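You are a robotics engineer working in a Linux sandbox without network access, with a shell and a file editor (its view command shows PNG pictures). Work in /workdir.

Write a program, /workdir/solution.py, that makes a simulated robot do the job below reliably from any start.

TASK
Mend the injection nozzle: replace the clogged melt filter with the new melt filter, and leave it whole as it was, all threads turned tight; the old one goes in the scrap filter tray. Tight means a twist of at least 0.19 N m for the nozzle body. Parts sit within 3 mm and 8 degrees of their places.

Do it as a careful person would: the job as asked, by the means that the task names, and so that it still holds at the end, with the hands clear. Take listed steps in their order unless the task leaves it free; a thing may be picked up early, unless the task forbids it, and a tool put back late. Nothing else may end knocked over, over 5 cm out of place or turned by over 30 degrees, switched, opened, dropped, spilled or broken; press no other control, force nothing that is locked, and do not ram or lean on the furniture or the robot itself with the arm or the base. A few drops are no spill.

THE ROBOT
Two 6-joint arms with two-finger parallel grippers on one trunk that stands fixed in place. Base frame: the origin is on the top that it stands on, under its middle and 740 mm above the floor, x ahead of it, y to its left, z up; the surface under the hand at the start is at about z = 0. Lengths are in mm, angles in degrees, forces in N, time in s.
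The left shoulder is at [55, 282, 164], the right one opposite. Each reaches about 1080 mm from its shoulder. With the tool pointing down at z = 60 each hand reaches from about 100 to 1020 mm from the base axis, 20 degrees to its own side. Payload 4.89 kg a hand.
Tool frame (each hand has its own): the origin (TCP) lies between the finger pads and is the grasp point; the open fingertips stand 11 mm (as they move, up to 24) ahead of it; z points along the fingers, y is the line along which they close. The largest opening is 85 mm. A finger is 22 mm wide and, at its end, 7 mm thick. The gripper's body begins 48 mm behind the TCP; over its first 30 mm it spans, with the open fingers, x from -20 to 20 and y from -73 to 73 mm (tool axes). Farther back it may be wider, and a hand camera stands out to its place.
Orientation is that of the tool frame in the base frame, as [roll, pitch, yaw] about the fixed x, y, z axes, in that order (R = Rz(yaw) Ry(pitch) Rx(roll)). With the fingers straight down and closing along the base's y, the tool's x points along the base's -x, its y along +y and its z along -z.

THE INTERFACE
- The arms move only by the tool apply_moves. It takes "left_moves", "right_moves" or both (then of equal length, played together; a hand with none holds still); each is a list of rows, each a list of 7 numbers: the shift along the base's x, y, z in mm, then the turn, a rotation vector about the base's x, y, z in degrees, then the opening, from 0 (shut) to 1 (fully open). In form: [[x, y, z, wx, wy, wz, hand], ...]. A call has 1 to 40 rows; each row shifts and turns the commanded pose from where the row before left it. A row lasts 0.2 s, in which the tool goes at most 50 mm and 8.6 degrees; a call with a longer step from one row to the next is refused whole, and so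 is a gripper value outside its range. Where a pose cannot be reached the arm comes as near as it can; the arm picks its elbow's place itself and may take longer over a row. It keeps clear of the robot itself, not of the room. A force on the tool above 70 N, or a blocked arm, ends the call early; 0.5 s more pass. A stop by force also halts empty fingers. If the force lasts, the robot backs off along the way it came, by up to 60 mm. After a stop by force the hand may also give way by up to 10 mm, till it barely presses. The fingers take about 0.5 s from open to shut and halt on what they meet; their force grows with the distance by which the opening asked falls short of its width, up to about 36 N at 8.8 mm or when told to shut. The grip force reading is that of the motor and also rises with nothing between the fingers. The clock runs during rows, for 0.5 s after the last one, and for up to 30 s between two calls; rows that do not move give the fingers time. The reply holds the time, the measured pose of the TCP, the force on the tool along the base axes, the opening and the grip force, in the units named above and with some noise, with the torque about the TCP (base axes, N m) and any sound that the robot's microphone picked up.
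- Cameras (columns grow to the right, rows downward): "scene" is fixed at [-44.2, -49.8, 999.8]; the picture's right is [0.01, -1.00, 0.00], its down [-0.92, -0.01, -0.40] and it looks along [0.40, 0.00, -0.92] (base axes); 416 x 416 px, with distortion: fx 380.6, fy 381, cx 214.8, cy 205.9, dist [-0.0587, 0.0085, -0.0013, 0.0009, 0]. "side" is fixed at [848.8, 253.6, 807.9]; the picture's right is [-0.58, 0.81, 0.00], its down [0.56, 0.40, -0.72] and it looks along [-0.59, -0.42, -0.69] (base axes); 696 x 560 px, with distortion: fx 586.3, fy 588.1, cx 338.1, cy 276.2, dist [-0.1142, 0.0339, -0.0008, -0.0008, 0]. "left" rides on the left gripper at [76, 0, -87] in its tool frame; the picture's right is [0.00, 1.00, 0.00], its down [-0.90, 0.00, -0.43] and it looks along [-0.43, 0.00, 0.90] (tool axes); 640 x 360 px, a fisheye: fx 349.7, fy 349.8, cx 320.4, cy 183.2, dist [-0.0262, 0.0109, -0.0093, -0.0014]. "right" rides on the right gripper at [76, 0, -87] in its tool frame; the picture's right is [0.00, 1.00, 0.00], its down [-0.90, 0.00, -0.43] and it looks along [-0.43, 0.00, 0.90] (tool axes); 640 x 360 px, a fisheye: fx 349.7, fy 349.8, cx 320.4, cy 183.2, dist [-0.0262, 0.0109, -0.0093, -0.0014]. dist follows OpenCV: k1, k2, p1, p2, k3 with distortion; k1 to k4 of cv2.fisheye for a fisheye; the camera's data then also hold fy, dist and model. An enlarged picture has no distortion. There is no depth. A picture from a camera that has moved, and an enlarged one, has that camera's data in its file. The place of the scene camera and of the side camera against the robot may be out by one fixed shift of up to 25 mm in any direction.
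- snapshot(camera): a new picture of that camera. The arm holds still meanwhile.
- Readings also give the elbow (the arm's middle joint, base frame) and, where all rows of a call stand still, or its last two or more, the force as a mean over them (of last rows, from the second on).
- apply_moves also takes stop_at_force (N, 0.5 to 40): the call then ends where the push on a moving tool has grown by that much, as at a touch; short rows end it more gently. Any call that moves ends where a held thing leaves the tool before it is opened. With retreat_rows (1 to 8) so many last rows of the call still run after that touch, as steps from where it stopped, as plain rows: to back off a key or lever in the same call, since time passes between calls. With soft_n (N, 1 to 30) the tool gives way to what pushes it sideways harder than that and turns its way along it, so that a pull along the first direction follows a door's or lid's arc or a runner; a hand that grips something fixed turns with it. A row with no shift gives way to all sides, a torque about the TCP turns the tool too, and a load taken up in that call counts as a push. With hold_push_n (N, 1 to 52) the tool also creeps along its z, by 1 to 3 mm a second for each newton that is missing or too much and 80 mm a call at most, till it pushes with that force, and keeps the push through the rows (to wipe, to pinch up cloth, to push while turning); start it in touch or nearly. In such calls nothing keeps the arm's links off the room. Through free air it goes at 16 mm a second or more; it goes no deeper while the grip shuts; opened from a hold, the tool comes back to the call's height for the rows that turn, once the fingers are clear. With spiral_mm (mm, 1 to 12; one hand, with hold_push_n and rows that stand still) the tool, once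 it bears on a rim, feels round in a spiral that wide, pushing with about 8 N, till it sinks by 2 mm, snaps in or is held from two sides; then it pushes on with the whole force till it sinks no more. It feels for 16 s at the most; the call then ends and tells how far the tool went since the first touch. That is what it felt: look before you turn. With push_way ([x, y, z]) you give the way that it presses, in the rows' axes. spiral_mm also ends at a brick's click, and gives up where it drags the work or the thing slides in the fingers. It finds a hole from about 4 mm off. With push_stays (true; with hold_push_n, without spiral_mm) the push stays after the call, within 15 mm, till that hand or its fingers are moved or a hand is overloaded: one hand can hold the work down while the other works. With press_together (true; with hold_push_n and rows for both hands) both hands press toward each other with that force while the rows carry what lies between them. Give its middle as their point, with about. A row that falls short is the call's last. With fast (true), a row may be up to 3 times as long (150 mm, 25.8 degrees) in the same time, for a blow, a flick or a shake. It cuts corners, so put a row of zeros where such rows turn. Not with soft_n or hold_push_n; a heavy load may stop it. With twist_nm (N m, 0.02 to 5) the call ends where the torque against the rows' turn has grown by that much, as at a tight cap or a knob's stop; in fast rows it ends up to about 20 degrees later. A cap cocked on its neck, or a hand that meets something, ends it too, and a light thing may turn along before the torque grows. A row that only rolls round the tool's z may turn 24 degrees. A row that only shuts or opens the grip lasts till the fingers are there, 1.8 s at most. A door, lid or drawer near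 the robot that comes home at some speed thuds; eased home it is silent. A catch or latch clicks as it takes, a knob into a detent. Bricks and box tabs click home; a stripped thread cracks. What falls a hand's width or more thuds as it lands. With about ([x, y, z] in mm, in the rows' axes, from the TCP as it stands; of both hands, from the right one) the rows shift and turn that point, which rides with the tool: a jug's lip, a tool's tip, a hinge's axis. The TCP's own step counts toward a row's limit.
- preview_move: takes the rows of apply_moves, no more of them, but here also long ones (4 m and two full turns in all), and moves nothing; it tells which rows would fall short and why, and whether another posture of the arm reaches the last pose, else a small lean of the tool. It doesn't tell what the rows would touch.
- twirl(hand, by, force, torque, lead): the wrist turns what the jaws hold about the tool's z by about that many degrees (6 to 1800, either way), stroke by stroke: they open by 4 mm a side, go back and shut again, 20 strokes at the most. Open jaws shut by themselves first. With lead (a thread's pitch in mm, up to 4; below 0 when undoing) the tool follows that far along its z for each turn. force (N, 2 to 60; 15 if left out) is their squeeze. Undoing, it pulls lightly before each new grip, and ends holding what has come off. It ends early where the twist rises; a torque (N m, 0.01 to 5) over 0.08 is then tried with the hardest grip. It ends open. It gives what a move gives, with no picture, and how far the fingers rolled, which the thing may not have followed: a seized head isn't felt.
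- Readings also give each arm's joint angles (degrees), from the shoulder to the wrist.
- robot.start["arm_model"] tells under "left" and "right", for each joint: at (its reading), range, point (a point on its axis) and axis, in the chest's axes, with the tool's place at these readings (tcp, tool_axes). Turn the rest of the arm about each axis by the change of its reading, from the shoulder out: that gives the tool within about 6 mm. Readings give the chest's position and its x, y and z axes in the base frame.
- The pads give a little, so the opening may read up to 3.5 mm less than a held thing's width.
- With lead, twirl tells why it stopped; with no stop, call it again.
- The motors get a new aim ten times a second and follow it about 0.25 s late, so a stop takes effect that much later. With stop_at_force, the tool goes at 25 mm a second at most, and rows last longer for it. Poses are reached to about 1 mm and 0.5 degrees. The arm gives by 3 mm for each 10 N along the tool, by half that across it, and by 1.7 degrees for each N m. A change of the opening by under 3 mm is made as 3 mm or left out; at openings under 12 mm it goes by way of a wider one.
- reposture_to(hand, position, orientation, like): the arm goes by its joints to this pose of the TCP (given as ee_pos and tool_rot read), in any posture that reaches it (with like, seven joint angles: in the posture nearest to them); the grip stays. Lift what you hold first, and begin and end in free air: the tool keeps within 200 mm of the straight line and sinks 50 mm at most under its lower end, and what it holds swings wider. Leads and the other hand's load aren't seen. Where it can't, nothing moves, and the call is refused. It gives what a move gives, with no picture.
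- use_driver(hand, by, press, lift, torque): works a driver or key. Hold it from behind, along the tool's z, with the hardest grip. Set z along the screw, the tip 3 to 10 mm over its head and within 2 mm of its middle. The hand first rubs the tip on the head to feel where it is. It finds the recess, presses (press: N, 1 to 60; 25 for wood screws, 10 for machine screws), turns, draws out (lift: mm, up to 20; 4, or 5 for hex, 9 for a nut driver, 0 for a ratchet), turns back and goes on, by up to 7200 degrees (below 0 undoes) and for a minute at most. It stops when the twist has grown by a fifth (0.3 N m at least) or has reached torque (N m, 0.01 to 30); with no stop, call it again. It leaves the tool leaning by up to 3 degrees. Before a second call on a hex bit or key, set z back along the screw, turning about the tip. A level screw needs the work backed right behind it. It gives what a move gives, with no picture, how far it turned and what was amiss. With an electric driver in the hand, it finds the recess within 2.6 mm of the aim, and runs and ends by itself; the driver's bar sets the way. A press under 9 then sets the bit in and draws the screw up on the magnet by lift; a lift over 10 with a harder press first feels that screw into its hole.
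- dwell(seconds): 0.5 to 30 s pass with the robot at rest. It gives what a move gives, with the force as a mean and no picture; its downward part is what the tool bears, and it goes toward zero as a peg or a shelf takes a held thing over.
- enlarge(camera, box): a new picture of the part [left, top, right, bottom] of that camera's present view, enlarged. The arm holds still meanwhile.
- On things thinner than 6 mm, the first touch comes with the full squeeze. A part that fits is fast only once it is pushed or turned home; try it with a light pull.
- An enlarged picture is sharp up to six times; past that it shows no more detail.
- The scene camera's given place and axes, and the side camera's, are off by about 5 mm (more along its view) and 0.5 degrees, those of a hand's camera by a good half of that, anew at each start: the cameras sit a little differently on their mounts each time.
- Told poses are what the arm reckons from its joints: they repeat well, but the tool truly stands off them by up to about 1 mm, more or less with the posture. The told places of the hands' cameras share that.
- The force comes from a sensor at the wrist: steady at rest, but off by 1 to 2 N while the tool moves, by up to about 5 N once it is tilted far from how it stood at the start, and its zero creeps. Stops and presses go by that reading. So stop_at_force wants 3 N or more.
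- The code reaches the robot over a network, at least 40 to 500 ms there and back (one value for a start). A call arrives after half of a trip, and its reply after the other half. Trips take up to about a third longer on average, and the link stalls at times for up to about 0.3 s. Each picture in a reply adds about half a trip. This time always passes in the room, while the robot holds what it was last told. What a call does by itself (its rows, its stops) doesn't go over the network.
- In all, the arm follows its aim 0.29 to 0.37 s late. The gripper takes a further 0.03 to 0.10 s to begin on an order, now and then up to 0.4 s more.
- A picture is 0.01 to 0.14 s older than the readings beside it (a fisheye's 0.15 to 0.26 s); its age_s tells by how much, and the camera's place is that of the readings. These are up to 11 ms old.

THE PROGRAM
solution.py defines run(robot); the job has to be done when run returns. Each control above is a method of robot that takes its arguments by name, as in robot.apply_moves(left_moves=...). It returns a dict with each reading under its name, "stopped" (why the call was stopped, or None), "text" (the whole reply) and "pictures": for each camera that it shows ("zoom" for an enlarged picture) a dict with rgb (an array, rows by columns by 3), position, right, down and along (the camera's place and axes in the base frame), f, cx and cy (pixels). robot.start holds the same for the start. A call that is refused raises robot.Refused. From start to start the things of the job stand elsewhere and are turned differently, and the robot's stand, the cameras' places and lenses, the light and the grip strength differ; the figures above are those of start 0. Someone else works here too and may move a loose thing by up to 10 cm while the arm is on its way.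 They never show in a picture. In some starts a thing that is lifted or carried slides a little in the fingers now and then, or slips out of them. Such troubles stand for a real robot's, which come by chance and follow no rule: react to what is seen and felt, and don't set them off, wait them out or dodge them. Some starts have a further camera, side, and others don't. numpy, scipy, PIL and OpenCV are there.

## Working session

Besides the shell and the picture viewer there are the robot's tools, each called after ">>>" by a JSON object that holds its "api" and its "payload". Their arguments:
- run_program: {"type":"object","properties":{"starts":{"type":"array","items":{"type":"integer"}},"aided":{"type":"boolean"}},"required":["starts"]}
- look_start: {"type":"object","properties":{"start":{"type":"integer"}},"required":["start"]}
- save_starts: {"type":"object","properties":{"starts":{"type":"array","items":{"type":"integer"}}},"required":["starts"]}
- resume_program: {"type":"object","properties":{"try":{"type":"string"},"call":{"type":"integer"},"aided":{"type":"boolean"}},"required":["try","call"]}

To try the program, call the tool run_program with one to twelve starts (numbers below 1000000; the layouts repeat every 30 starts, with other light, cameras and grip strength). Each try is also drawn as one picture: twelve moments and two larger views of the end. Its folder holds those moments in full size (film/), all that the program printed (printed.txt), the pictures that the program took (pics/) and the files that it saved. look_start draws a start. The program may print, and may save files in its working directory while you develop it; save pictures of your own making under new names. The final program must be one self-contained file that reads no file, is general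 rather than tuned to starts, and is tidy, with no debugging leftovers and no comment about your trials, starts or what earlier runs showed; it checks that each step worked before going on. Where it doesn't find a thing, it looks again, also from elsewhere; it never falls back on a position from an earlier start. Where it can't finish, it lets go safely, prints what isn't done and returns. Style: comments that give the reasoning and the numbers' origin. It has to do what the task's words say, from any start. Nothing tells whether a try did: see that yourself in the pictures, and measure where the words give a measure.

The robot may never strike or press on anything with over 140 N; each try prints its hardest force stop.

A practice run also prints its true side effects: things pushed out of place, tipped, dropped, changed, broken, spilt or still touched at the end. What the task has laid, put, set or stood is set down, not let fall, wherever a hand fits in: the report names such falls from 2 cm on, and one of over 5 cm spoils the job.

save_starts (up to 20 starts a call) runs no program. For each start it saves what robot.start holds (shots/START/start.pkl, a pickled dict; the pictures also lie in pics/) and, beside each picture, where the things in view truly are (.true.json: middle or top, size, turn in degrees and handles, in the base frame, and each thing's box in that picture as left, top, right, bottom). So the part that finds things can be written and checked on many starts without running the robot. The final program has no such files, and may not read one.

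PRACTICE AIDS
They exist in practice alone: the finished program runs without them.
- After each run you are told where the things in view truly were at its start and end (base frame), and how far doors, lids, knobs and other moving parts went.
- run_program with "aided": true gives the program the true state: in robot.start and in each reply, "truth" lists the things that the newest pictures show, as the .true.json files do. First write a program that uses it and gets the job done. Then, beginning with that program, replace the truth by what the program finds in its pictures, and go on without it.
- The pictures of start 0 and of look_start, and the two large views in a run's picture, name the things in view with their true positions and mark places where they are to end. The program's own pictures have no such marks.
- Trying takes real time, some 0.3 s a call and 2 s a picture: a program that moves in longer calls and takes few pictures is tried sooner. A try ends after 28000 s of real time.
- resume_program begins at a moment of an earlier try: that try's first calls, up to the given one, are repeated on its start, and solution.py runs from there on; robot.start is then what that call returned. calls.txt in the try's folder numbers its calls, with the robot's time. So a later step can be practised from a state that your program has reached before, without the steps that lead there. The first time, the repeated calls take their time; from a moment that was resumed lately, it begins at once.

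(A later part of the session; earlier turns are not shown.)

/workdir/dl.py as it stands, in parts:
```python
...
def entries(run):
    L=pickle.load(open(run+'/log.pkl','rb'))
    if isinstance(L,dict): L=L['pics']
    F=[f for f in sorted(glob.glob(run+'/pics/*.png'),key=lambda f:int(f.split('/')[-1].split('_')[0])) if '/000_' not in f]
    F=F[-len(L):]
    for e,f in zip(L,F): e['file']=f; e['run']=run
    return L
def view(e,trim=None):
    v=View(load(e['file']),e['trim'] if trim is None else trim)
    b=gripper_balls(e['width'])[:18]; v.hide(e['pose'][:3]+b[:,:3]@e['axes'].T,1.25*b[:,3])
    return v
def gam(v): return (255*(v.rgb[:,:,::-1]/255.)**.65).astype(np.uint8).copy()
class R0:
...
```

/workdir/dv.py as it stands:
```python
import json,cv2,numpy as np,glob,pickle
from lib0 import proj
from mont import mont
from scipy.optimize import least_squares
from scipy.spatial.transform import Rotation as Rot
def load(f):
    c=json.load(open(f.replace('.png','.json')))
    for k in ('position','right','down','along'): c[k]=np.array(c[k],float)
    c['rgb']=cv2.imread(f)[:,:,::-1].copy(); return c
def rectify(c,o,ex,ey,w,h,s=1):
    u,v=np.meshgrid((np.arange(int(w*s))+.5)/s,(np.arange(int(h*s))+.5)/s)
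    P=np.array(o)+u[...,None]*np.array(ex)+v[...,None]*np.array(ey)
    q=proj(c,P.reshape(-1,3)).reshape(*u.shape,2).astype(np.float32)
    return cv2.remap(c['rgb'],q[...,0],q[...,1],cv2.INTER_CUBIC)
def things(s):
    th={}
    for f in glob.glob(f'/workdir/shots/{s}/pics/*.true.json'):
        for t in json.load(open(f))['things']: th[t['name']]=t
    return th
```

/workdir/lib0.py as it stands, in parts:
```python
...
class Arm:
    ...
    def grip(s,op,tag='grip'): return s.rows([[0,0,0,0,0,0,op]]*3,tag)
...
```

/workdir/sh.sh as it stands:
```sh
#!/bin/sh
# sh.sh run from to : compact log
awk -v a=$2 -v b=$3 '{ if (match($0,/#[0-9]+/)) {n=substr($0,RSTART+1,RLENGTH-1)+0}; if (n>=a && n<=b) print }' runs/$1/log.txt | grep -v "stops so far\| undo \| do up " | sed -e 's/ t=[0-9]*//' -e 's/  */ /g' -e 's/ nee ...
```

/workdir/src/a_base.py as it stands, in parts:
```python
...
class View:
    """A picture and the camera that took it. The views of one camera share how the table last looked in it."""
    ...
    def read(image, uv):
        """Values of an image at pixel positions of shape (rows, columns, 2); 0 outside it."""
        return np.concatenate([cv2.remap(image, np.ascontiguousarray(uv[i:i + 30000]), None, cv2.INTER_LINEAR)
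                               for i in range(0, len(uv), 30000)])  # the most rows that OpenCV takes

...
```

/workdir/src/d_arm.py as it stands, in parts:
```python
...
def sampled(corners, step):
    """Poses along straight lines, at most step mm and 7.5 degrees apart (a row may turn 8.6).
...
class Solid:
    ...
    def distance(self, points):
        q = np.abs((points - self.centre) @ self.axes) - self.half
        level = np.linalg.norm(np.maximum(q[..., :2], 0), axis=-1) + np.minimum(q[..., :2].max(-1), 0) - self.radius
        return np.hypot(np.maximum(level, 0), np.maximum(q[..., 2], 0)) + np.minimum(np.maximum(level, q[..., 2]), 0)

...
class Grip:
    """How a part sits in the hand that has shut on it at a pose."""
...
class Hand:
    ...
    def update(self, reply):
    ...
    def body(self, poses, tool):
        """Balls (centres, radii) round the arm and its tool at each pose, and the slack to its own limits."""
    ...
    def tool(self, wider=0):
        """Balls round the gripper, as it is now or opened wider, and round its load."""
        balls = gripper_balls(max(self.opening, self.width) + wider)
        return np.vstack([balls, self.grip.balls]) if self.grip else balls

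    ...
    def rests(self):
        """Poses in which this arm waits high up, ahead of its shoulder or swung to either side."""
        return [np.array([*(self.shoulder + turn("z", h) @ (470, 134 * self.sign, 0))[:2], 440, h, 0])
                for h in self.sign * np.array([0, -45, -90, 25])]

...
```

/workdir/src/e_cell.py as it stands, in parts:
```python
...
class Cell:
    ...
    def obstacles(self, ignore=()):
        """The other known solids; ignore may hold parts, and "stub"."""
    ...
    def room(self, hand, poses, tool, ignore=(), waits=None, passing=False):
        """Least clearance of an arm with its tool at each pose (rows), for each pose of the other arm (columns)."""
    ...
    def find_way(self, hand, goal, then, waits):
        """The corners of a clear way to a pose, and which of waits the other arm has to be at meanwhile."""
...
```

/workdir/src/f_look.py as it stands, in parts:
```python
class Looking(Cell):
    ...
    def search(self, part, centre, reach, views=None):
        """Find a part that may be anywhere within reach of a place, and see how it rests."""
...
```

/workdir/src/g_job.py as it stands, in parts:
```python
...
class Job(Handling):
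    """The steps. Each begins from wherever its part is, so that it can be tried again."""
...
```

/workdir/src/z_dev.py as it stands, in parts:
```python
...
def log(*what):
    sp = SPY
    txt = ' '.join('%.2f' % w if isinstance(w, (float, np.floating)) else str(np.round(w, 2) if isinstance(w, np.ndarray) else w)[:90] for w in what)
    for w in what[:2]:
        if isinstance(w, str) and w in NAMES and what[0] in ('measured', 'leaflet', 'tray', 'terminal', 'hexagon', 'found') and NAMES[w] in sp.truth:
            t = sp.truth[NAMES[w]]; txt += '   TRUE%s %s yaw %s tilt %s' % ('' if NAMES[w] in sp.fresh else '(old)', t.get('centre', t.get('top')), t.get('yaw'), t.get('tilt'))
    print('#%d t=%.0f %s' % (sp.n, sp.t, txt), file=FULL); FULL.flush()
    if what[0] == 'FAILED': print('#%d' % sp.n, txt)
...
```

View /workdir/v/a.png

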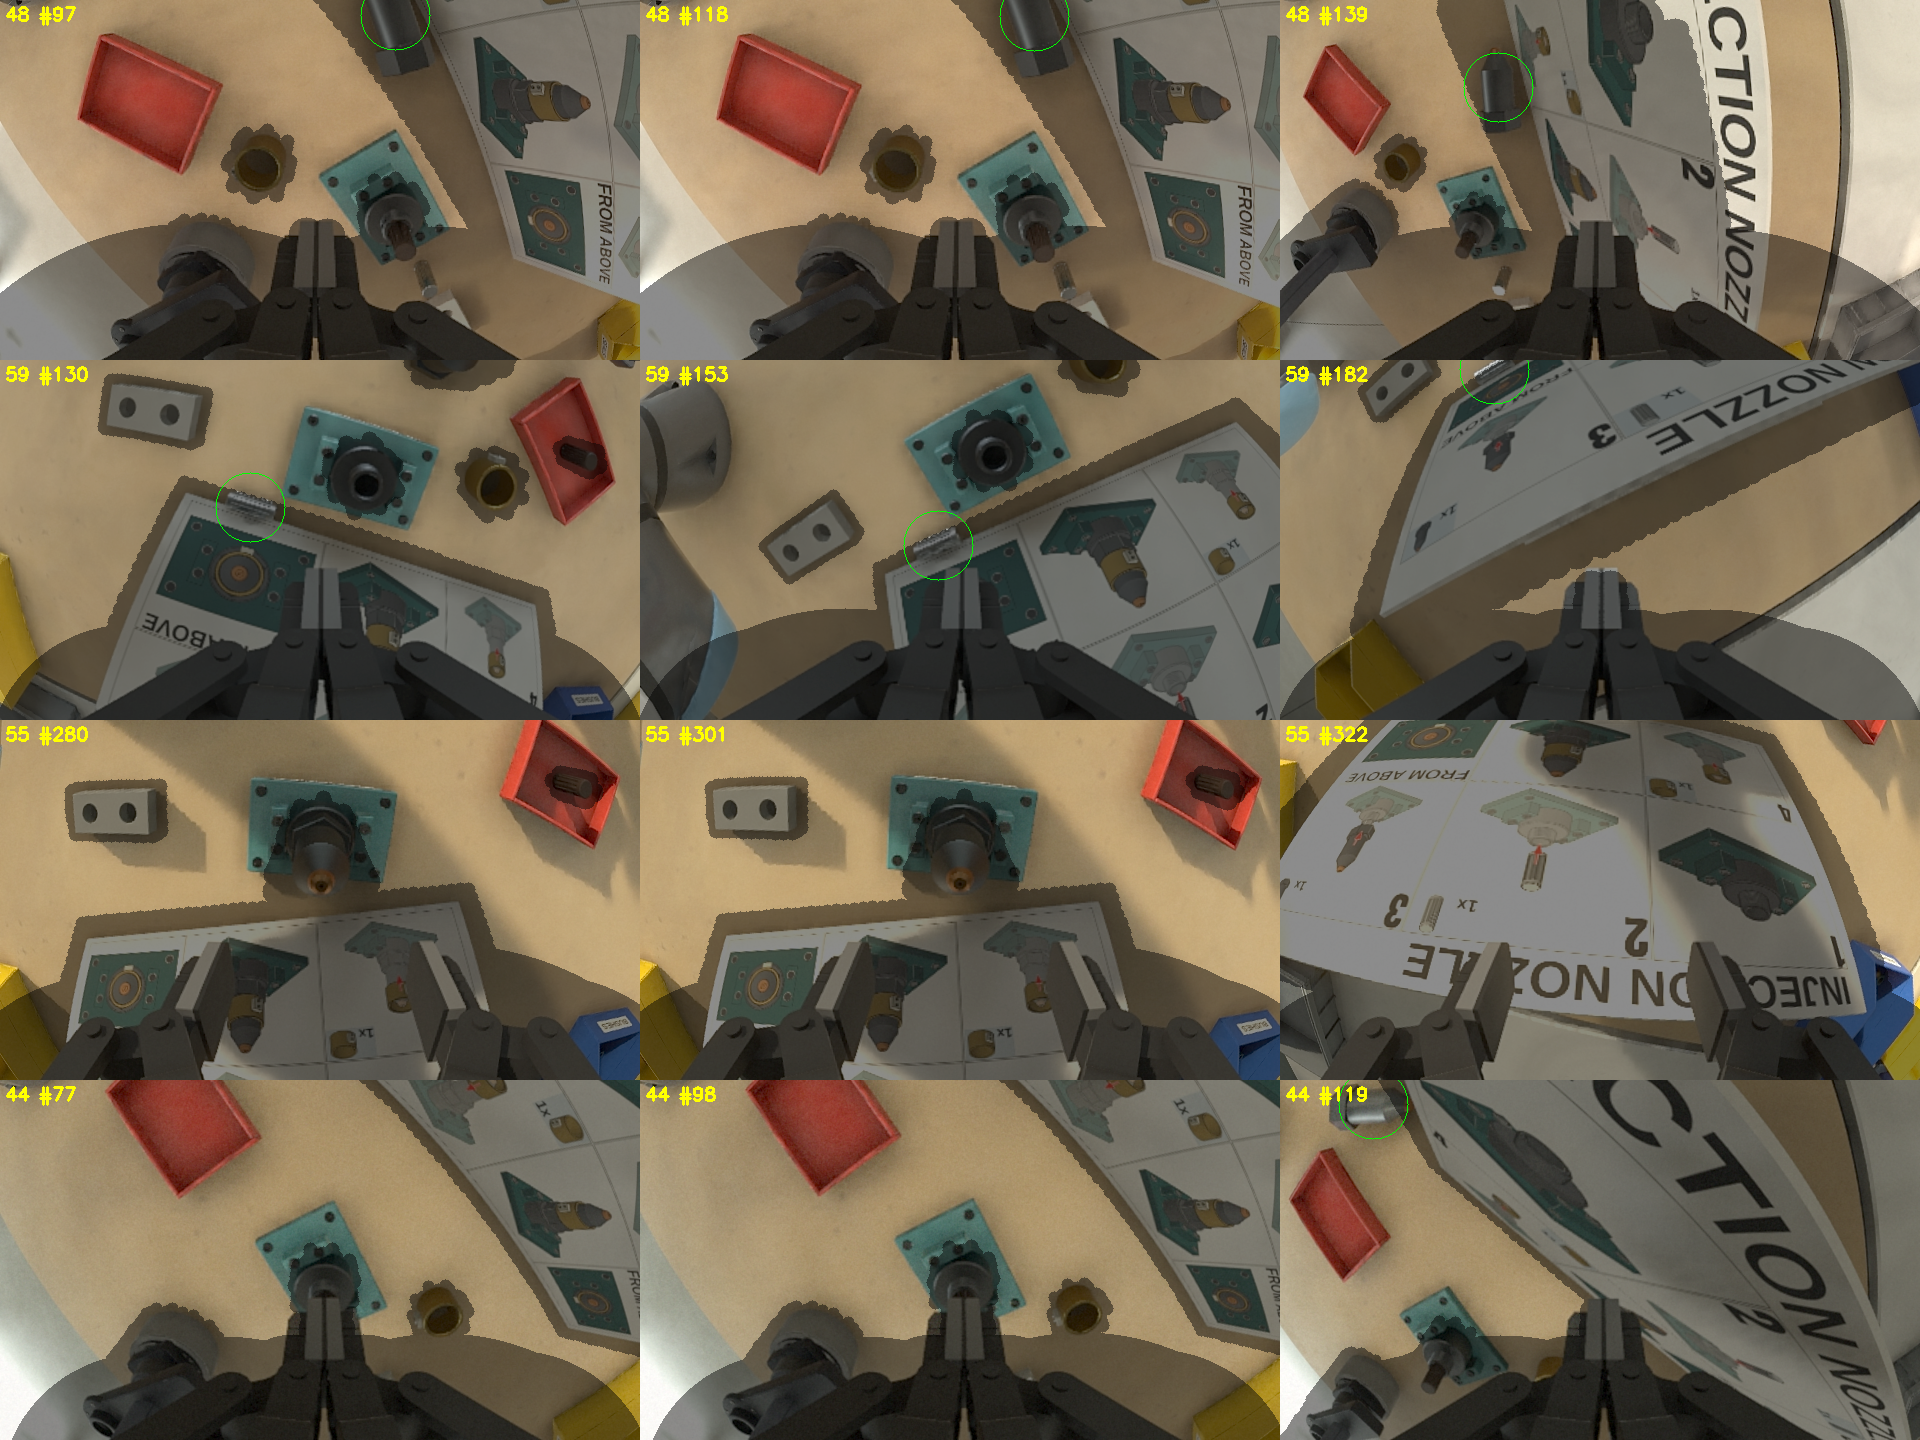

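```bash
cd /workdir && cat > w3.py <<'E'
import glob,re
n=0;tot=0
for d in sorted(glob.glob('runs/0*')):
    try: L=open(d+'/log.txt').read().split('\n')
    except: continue
    if not L or 'STEP survey' not in L[0]: continue
    tot+=1; out=[]; last=''; letgo=-9
    for i,l in enumerate(L):
        m=re.match(r' *#(\d+)',l)
        if not m: continue
        k=int(m[1])
        if 'LETGO' in l: letgo=k
        if re.search(' (took|lifted|travel|lowered) ',l): last=l.split()[2]
        if 'FAILED' in l and 'left the fingers' in l and k-letgo>3:
            f=[x for x in L[i:] if ' found ' in x][:1]
            out.append('%s after %s -> %s'%(l.split()[3],last,re.sub(r'.*TRUE','',f[0]) if f else ''))
    if out: n+=1; print(d, '; '.join(out))
print(n,tot)
E
python3 w3.py | cut -c1-330
```

```text
runs/029_start124 take_off_body after lifted -> #77 t=175 found nozzle body [251.2  10.8  90.6   0.   90. ] 0.69
runs/029_start125 scrap_old_filter after travel -> #104 t=212 found clogged filter [1000.   100.9   10.4    0.    90. ] 0.10
runs/029_start126 take_off_band after lifted -> #45 t=82 found heater band [249.5  58.8  77.2   0.   90. ] 0.57
runs/029_start127 slide_on_band after travel -> #174 t=356 found heater band [793.6 297.   14.8   0.   90. ] 0.52
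runs/030_start35 scrap_old_filter after travel ->  [734.0, -227.0, 23.0] yaw -119.0 tilt 0; scrap_old_filter after travel ->  [654.0, -208.0, 9.0] yaw -94.0 tilt 90; scrap_old_filter after travel ->  [754.0, -216.0, 9.0] yaw 35.0 tilt 90; scrap_old_filter after travel ->  [859.0, -115.0, 9.0] yaw 179.0 tilt 90
runs/030_start44 take_off_body after travel ->  [288.0, 271.0, 19.0] yaw 56.0 tilt 94; screw_on_body after travel ->  [119.0, -129.0, 45.0] yaw -149.0 tilt 0
6 24
```

```bash
cd /workdir && ./sh.sh 030_start55 208 222 t; ./sh.sh 030_start55 252 272 t; cat > w4.py <<'E'
from dl import *
L=[e for e in entries('runs/030_start55') if 250<e['n']<279]
cv2.imwrite('v/a.png',np.hstack([cv2.resize(gam(view(e)),(450,450)) for e in L][:4])); print([(e['n'],e['by'][-3:]) for e in L])
E
python3 w4.py
```

```text
#208 measured nozzle body [ 178.8 -157.2 0. ] 0.67 off [ 0. -0.4 0. ] TRUE [179, -156, 45] yaw -68 tilt 0
#208 hexagon 21.00 0.55 was 21.50 TRUE [179, -156, 45] yaw -68 tilt 0
#211 took nozzle body 34.70 [-0.1 0.2 -0.5 0. -0.1] [-0.8 0.9 0.6]
#212 lifted nozzle body [ 0.5 -0.3 -5.6] 34.70 None
#212 travel left [ 299.1 -140.9 164.5 -197.2 -0.1] room 12.00
#217 lowered nozzle body 11.80 [ 299. -141.4 120.3 -197.3 -0.1] [ 0.7 -0.4 -2.4] 34.70 True
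 #218 apply_moves ['the left tool went since the first touch: [1.9, 1.2, -11.6]']
 #218 STOP stopped in row 10 (left hand): it sank and bears again, or is held from two sides; the commanded pose is now the measured one
#218 spiral 0.20 [ 1.9 0.7 0.2 -0.1 -0.2] [ 0.8 -1.3 -3.1]
#221 measured nozzle body [ 299.5 -140.8 46. ] 0.71 off [0.2 0.1 0. ] TRUE [179, -156, 45] yaw -68 tilt 0
#221 hexagon 53.00 0.63 was 53.90 TRUE [179, -156, 45] yaw -68 tilt 0
#222 travel left [ 299.2 -140.9 206. 95.8 0. ] room 12.00
#252 measured nozzle body [ 299.2 -140.9 40. ] 0.70 off [0. 0. 0.] TRUE [179, -156, 45] yaw -68 tilt 0
#252 hexagon 58.50 0.64 was 5.00 TRUE [179, -156, 45] yaw -68 tilt 0
#252 tight 0.32
#252 STEP slide_on_band
#253 travel left [ 224.3 -37. 102. -204.5 0. ] room 12.00
#256 measured heater band [224.2 -37.1 0. ] 0.55 off [-0.1 -0.1 0. ] TRUE [222, -36, 16] yaw -91 tilt 0
#256 terminal 181.00 0.06 was 335.50 TRUE [222, -36, 16] yaw -91 tilt 0
#259 took heater band 42.80 [-0.4 -0.1 -0.4 -0.1 -0.2] [-0.2 -0.2 0. ]
#260 lifted heater band [ 0.4 -0.8 -1.3] 42.80 None
#260 travel left [ 299.5 -140.9 169.6 -0.1 -0.2] room 12.00
#266 lowered heater band 72.00 [ 299.6 -143.4 159.6 -0. -0.2] [ 0.8 -0.2 -1.6] 42.50 True
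 #267 apply_moves ['the left tool went since the first touch: [-7.1, -2, -5.6]']
 #267 STOP stopped in row 10 (left hand): it sank and bears again, or is held from two sides; the commanded pose is now the measured one
#267 spiral 65.60 [-7. -5.2 65.6 1.6 0.6] [-1.8 -0.5 0.1]
 #268 apply_moves ['the left tool went since the first touch: [-26.2, 7.1, -71.4]']
#268 spiral -5.29 [-32.9 2. -5.3 4.1 -2.2] [-1.9 -1.1 6.5]
#271 measured heater band [ 293.7 -142.4 62. ] 0.16 off [-5.6 -1.4 0. ] TRUE [222, -36, 16] yaw -91 tilt 0
#271 FAILED slide_on_band the heater band did not stay where it was put
#271 travel left [ 299.2 -140.9 218. 5.8 0. ] room 12.00
[(252, ['release', 'measure', 'close_up']), (256, ['pick', 'measure', 'close_up']), (271, ['release', 'measure', 'close_up']), (274, ['search', 'inspect', 'close_up']), (277, ['search', 'inspect', 'close_up'])]
```

View /workdir/v/a.png

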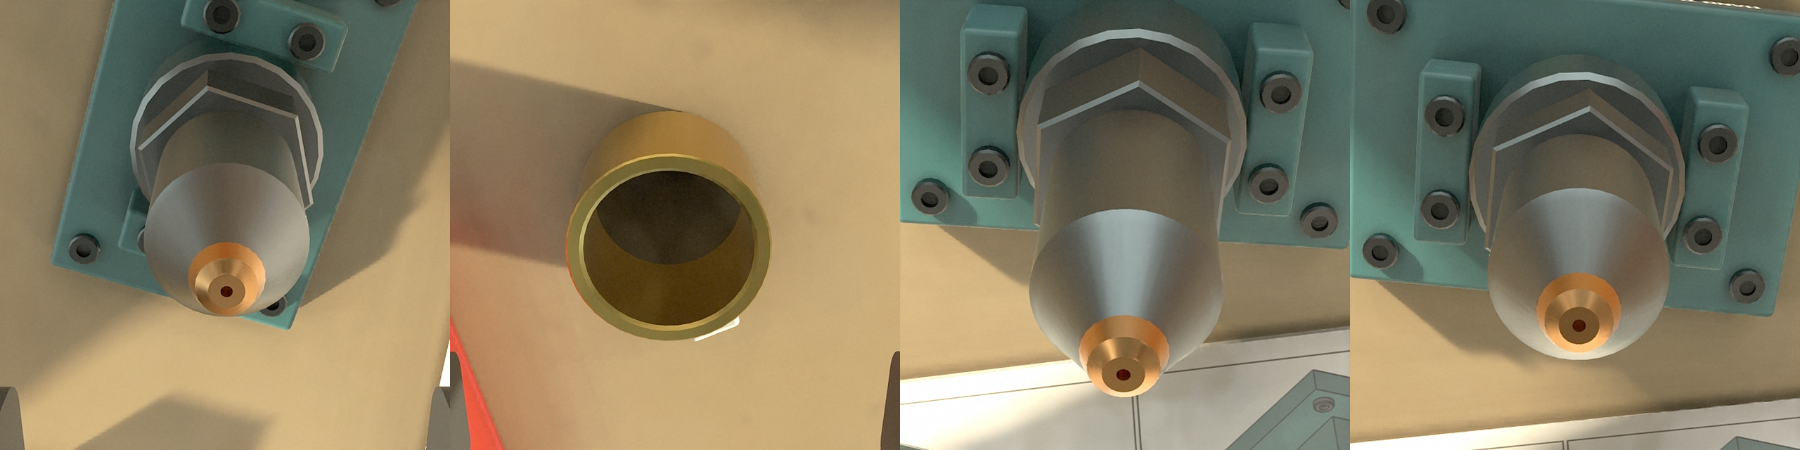

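```bash
cd /workdir && ./sh.sh 030_start37 27 400 t | cut -c1-130 | uniq | head -50; cat v7.py; cat fake.py | head -80
```

```text
#27 found new filter [825. 109.7 22.1 0. 90. ] 0.54 TRUE [826, 111, 23] yaw 125 tilt 0
#27 burnt 0.00
#27 STEP take_off_band
#28 travel left [ 849.1 188.3 200. -160. 0. ] room 12.00
#31 measured heater band [849.4 188.4 62. ] 0.56 off [0.2 0.1 0. ] TRUE [853, 190, 78] yaw 90 tilt 0
#31 terminal 1.00 0.88 was 0.00 TRUE [853, 190, 78] yaw 90 tilt 0
#34 took heater band 42.50 [-0.1 -0. 0.6 0.2 0.1] [0.7 0.3 0.1]
#35 lifted heater band [ 0.6 -0.1 -1.4] 42.50 None
#35 parking heater band [ 939. 293.3 27.6 -149.5 0.1]
#35 travel left [ 939. 293.3 41.6 -149.5 0.1] room 11.55
 #37 apply_moves ['heard: thud']
#37 LETGO heater band [921.4 272.8 88.5] 0.00
#37 FAILED take_off_band the heater band left the fingers
#39 travel left [912. 309.8 216.7 104.1 10. ] room 12.00
#43 candidate [858.4 317.8 21.5 0. 0. 0.4]
#43 travel left [858.4 317.8 161.5 107.3 0. ] room 12.00
#46 travel left [858.4 317.8 161.5 -42.7 0. ] room 12.00
#49 found heater band [855.9 318.2 21.1 5. -0.6] 0.47 TRUE [857, 322, 20] yaw -85 tilt 90
#49 burnt 0.00
#49 STEP take_off_body
#50 travel left [ 849.1 188.3 200. -157. 0. ] room 12.00
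#53 measured nozzle body [849.2 188.9 40. ] 0.70 off [0.1 0.6 0. ] TRUE [850, 190, 85] yaw 90 tilt 0
#53 hexagon 0.00 0.68 was 0.00 TRUE [850, 190, 85] yaw 90 tilt 0
#57 took nozzle body 34.70 [-0.1 0.5 0.6 -0.2 0.2] [2.7 3. 0. ]
#63 took nozzle body 34.70 [-0.5 0.1 -0.6 0.1 0.3] [ 1.3 -0.1 0.8]
#68 took nozzle body 34.70 [-0.5 0.2 0.2 -0. 0.1] [-2.7 2.6 0.7]
#73 took nozzle body 34.70 [0.1 0.7 0.3 0.2 0.1] [2.9 2.1 0.3]
#76 lifted nozzle body [ 0.9 0.5 -5.2] 34.70 None
#76 FAILED take_off_body there is no room for the left arm
#78 lifted nozzle body [ 1.5 0.5 -5.3] 34.70 None
#78 FAILED take_off_body there is no room for the left arm
#80 lifted nozzle body [ 0.3 0.6 -5.4] 34.70 None
#80 FAILED take_off_body there is no room for the left arm
#82 lifted nozzle body [ 1.4 0.3 -5. ] 34.70 None
#82 FAILED take_off_body there is no room for the left arm
#84 lifted nozzle body [ 0.8 -0.5 -5.3] 34.70 None
#84 FAILED take_off_body there is no room for the left arm
#86 lifted nozzle body [ 1.1 0.8 -5.3] 34.70 None
#86 FAILED take_off_body there is no room for the left arm
#88 lifted nozzle body [ 1.3 0.2 -5.3] 34.70 None
#88 FAILED take_off_body there is no room for the left arm
#90 lifted nozzle body [ 1. 0.7 -5.3] 34.70 None
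#90 FAILED take_off_body there is no room for the left arm
END calls 95 real 481 cpu 59 MB 315
from dl import *
import dl,time,re
L=entries('runs/029_start125')
E={e['n']:e for e in L}
lines=open('runs/029_start125/log.txt').read().split('\n')
for l in lines:
    m=re.match(r'#(\d+) t=\d+ travel left \[(.*?)\] room (\S+) need \S+ tries (\d+)',l)
    if m and int(m[1]) in E and int(m[4])>100 and E[int(m[1])]['side']=='left':
        e=E[int(m[1])]; j=cell(e); j.floor=100
        h=j.hands[0]; h.pose=e['pose'].copy(); h.axes=e['axes']; h.width=e['width']; h.opening=min(e['width'],85)
        o=j.hands[1]; o.pose=np.array([530,-286,440,0,0.]); o.axes=tool_axes(o.pose)
        goal=np.array(m[2].split(),float); out=[]; dl.log=lambda *a: out.append(a); t=time.time()
        try: way,wait=j.find_way(h,goal,(),[o.pose]+o.rests()); r='ok %d corners %d rows'%(len(way),len(sampled([h.pose,*way],40)))
        except NoRoom as x: r=str(x)
        print(m[1],'old room',m[3],'| new',[np.round(x,1) for x in out[0][4:9:2]] if out else None,r,'%.1fs'%(time.time()-t))
"""Planner test: kinematic fake robot, vision replaced by the truth."""
import sys,pickle,time,numpy as np
from dv import things
src=''.join(open(f'/workdir/src/{f}.py').read() for f in ('a_base','b_flat','c_round','d_arm','e_cell','f_look','g_job'))
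exec(src)
np.set_printoptions(precision=0,suppress=True,linewidth=200)
OUT=[]
def log(*a): OUT.append(a)
Hand.force=0
class Fake:
    class Refused(Exception): pass
    def __init__(s,n):
        s.start=pickle.load(open(f'/workdir/shots/{n}/start.pkl','rb')); s.r={k:v for k,v in s.start.items() if k!='pictures'}; s.r['stopped']=None; s.rows=0; s.calls=0
    def apply_moves(s,**kw):
        side='left' if 'left_moves' in kw else 'right'; s.calls+=1
        p=np.array(s.r[side+'_ee_pos'],float); R=Rotation.from_euler('xyz',s.r[side+'_tool_rot'],degrees=True)
        for row in kw[side+'_moves']:
            assert np.linalg.norm(row[:3])<=50 and (np.linalg.norm(row[3:6])<=8.6 or (abs(row[5])<=24 and row[3]==row[4]==0)),row
            p+=row[:3]; R=Rotation.from_rotvec(row[3:6],degrees=True)*R; s.rows+=1
        s.r[side+'_ee_pos']=p; s.r[side+'_tool_rot']=R.as_euler('xyz',degrees=True)
        s.r[side+'_width']=row[6]*85 if row[6]>0 else s.next_width
        s.r[side+'_wrist_torque']=[0,0,0.4 if row[6]==0 and 'twist_nm' not in kw and len(kw[side+'_moves'])==6 else 0]
        s.turned=getattr(s,'turned',0)-(sum(r[5] for r in kw[side+'_moves']) if 'twist_nm' in kw else 0)
        s.r['stopped']='twist' if 'twist_nm' in kw and s.turned>1000 else None
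        return dict(s.r)
    def preview_move(s,**kw): return {'text':'ok'}
class TableView:
    pass
class J(Job):
    def __init__(s,robot,T,moved):
        super().__init__(robot); s.T=T; s.moved=moved
    def survey(s):
        T=s.T; s.floor=280
        s.plate=np.array([*T['nozzle body']['centre'][:2],T['nozzle body']['yaw']],float)
        tray=np.array([*T['scrap']['top'][:2],T['scrap']['yaw']],float); tray[:2]+=s.moved[2:]
        middle=(s.plate[:2]+tray[:2])/2
        s.hands.sort(key=lambda hand: np.linalg.norm(middle + (0, 80) - hand.shoulder[:2]))
        list(s.circle(300)); L=T['nozzle leaflet']
        s.leaflet=np.array([*L['centre'][:2],L['yaw']],float); s.leaflet=np.array([*placed([0,2,0],s.leaflet)[:2],L['yaw']])
        for part in (s.band,s.body,s.old): part.stand(s.plate,part.seat)
        s.floor=100; list(s.circle(195)); s.tray=tray; s.band.yaw=T['heater band']['yaw']-90
        s.new.stand(np.add(T['new melt filter']['centre'][:2],s.moved[:2]),0)
        s.look_at(s.new.top,(90,150,240)); s.floor=0; s.overview=[None]
        global JOB; JOB=s
        s.block=np.array([*(s.plate[:2]+((-10,-200) if s.plate[0]<500 else (10,200))),90])
    def measure(s,hand,part): return True
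    def shut_on(s,hand,part,grasp):
        s.robot.next_width=part.width; log('grasp',hand.side,part.name,grasp); return super().shut_on(hand,part,grasp)
    def lower(s,hand,z,force):
        hand.follow([hand.pose-(0,0,hand.grip.foot(hand.pose)[2]-z,0,0)],5); log('place',hand.side,hand.grip.part.name,hand.pose); return 0
def shown(views,material,points):
    p=points.astype(float)+5*UP
    return (JOB.distance(p)>0)*(p[...,0]<1100)*1.0
Hand.glance=lambda s:None
def find_pattern(v,p,c,*a): return c,1
def pattern_score(*a): return [1]
def one(n,moved=np.zeros(4),verbose=False):
    OUT.clear(); r=Fake(n); j=J(r,things(n),moved); t=time.time(); res='ok'
    try:
        for step in [s for s,_ in j.steps()]: j.persist(step)
    except Failed as e: res='FAIL '+str(e)
    tr=[o for o in OUT if o[0]=='travel']
    print(n,moved if moved.any() else '',res,j.hands[0].side,'rows',r.rows,'cpu %.0f'%(time.time()-t),'min room %.0f'%min(o[4] for o in tr),'max tries',max(o[8] for o in tr),'waits',sum(o[10]>0 for o in tr),
          'tilts',[int(round(o[3][4])) for o in OUT if o[0]=='place'],[o[1:] for o in OUT if o[0]=='FAILED'][:3],flush=True)
    if verbose:
        for o in OUT:
            if o[0] not in('undo','do up','took','lifted'): print('   ',*[('%.0f'%x if isinstance(x,float) else x) for x in o])
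if __name__=='__main__':
    for n in (map(int,sys.argv[1:]) if len(sys.argv)>1 else range(30)): one(n,verbose=len(sys.argv)>1)
```

```bash
cd /workdir && ./sh.sh 030_start48 157 170 t | cut -c1-220; grep -n "^ *16[5-9]" runs/030_start48/calls.txt | cut -c1-200; grep -i "leaflet" runs/030_start48/log.txt | head -2; ./sh.sh 030_start35 104 117 t; ./sh.sh 030_start43 100 700 | grep "STOP\|FAILED\|LETGO" | cut -c1-140 | uniq | head
```

```text
#157 found nozzle body [107.5 107.8 59.4 0. 90. ] 0.10 TRUE [288, 111, 19] yaw 169 tilt 94
#157 burnt 0.01
#157 travel left [292.6 243.2 220. -84.9 0. ] room 12.00
#160 candidate [ 51.6 349. 45. 0. 90. 0.2]
#160 travel left [ 44. 284.5 223.5 -96.8 20. ] room 12.00
#163 travel left [ -8.1 323.4 223.5 -156.8 20. ] room 10.69
#166 found nozzle body [ 54.4 354.9 44.9 0. 90. ] 0.05 TRUE [288, 111, 19] yaw 169 tilt 94
#166 burnt 0.90
#166 candidate [474.6 169. 17.5 270. 0. 0.2]
#166 travel left [ 474.6 169. 207.5 -150.1 0. ] room 12.00
 #168 STOP stopped in row 23 (left hand): the force on the tool passed its limit at 107 N (the readings are from after the stop); the command
#168 FAILED take_off_body the left arm did not get where it was sent (stopped in row 23 (left hand): the force on th
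#168 travel left [192.6 70. 220. -33.3 0. ] room 12.00
165:165 450.8 s apply_moves
166:166 451.3 s enlarge
167:167 454.9 s preview_move
168:168 460.7 s apply_moves
169:169 461.4 s preview_move
#12 t=18 leaflet [366.5   7.  273.8] 0.90   TRUE [366.0, -1.0, 133.0] yaw -85.0 tilt 0
#105 found clogged filter [911.3 -35.2 12.5 66.8 -1.2] 0.53 TRUE [911, -34, 9] yaw 157 tilt 90
#105 burnt 0.91
#106 travel right [ 890. -84.9 70.2 -113.2 45. ] room 12.00
#106 travel left [530. 286. 440. 0. 0.] room 12.00
#115 took clogged filter 0.00 [ 0.4 -0.4 -0.1 0. 0.3] [1.5 0.8 0.4]
#117 FAILED scrap_old_filter the clogged filter is not where it was
#122 LETGO new filter [899.8 190.7 57.7] 0.00
#122 FAILED fit_new_filter the new filter left the fingers
#299 FAILED fit_new_filter the new filter is not in sight
#474 FAILED fit_new_filter the new filter is not in sight
#649 FAILED fit_new_filter the new filter is not in sight
```

```bash
cd /workdir && cat > st.py <<'E'
from dl import *
import dl,copy
def state(run,n):
    S=pickle.load(open('runs/'+run+'/states.pkl','rb'))[n]
    job=Job(R0); job.__dict__.update(S['job'])
    for p,d in zip(job.parts,S['parts']): p.__dict__.update(d)
    job.hands.sort(key=lambda h:h.side!=S['hands'][0][0]['side'])
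    for h,(d,g) in zip(job.hands,S['hands']):
        h.__dict__.update(d)
        if g: h.grip=Grip.__new__(Grip); h.grip.__dict__.update(g[1]); h.grip.part=[p for p in job.parts if p.name==g[0]][0]
    job.overview=[]
    for data,o,a,c in pickle.load(open('runs/'+run+'/overview.pkl','rb')):
        v=View(data); v.origin,v.axes,v.clear=o,a,c; job.overview.append(v)
    return job
E
cat > w5.py <<'E'
from st import *
j=state('030_start48',168); h=j.hands[0]; print('after stop',h.pose,h.force,j.leaflet,j.hands[1].pose)
e=[e for e in entries('runs/030_start48') if e['n']==166][0]
h.pose=e['pose']; h.axes=e['axes']; j.floor=100
way,w=j.find_way(h,np.array([474.6,169,207.5,-150.1,0]),(),[j.hands[1].pose]+j.hands[1].rests())
print(way); P=sampled([h.pose,*way],40)[1:]
for i,(p,r) in enumerate(zip(P,j.room(h,P,h.tool(),passing=True)[:,0])):
    c,rad,_=h.body(p[None],h.tool()); d=j.obstacles()[-5].distance(c[0])-rad
    print(i+1,p,r.round(1),[round(float((s.distance(c[0])-rad).min())) for s in j.obstacles()[5:7]])
E
python3 w5.py; ls runs/030_start48/film
```

```text
after stop [ 475.2   162.3   289.8  -150.59   -0.7 ] [-2.4 -0.7  4.8] [366.5    7.   273.75] [ 193.7 -891.1  439.5  -89.7    0.1]
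[[  -8.2   323.3   223.4  -156.7    20.2 ]
 [ 131.12  251.5   257.51 -155.39   13.02]
 [ 271.61  193.06  291.66 -153.74    7.97]
 [ 473.42  155.64  359.96 -150.44   -2.13]
 [ 474.6   169.    207.5  -150.1     0.  ]]
1 [  19.66  308.94  230.22 -156.44   18.76] 12.0 [207, 346]
2 [  47.53  294.58  237.05 -156.17   17.33] 12.0 [207, 334]
3 [  75.39  280.22  243.87 -155.91   15.89] 12.0 [207, 307]
4 [ 103.25  265.86  250.69 -155.65   14.45] 12.0 [207, 283]
5 [ 131.12  251.5   257.51 -155.39   13.02] 12.0 [207, 256]
6 [ 131.12  251.5   257.51 -155.39   13.02] 12.0 [207, 256]
7 [ 166.24  236.89  266.05 -154.97   11.75] 12.0 [179, 225]
8 [ 201.36  222.28  274.59 -154.56   10.49] 12.0 [153, 197]
9 [ 236.49  207.67  283.13 -154.15    9.23] 12.0 [127, 173]
10 [ 271.61  193.06  291.66 -153.74    7.97] 12.0 [102, 154]
11 [ 271.61  193.06  291.66 -153.74    7.97] 12.0 [102, 154]
12 [ 305.25  186.82  303.05 -153.19    6.28] 12.0 [80, 149]
13 [ 338.88  180.59  314.43 -152.64    4.6 ] 12.0 [57, 150]
14 [ 372.52  174.35  325.81 -152.09    2.92] 12.0 [37, 158]
15 [ 406.15  168.11  337.2  -151.54    1.23] 12.0 [40, 167]
16 [ 439.79  161.88  348.58 -150.99   -0.45] 12.0 [57, 177]
17 [ 473.42  155.64  359.96 -150.44   -2.13] 12.0 [83, 188]
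18 [ 473.42  155.64  359.96 -150.44   -2.13] 12.0 [83, 188]
19 [ 473.72  158.98  321.85 -150.35   -1.6 ] 12.0 [53, 150]
20 [ 474.01  162.32  283.73 -150.27   -1.07] 12.0 [39, 114]
21 [ 474.31  165.66  245.62 -150.18   -0.53] 12.0 [29, 79]
22 [ 474.6  169.   207.5 -150.1    0. ] 12.0 [13, 48]
00_0s.png
01_82s.png
02_180s.png
03_365s.png
04_742s.png
05_1041s.png
06_1609s.png
07_2226s.png
08_2901s.png
09_3405s.png
10_4009s.png
11_4546s.png
```

```bash
cd /workdir && cat > w5.py <<'E'
from st import *
L=entries('runs/030_start48'); last=None
for e in L:
    t=e['truth'].get('nozzle leaflet')
    k=(t['centre'],t['yaw'],t.get('tilt'),t.get('size'))
    if k!=last: print(e['n'],k,e['pose']); last=k
print(L[0]['truth'].keys())
ims=[gam(view(e)) for e in L if e['n'] in (160,171)]
ims.append(cv2.resize(cv2.imread('runs/030_start48/film/03_365s.png'),(360,360)))
cv2.imwrite('v/a.png',np.hstack(ims))
E
python3 w5.py | head -20
```

```text
3 ([366.0, -1.0, 133.0], -85.0, 0, [420.0, 193.0, 265.0]) [222.9 -46.4 299.9  65.1  -0. ]
97 ([405.0, 6.0, 133.0], -93.0, 0, [420.0, 193.0, 265.0]) [ 191.6   70.1  220.3 -123.2   -0.1]
171 ([405.0, 7.0, 133.0], -93.0, 0, [420.0, 193.0, 265.0]) [191.3  69.6 220.1 -33.2  -0. ]
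dict_keys(['new melt filter', 'heater band', 'nozzle body', 'scrap', 'nozzle leaflet', 'parts bin', 'sealing ring', 'filter block', 'scrap filter tray'])
```

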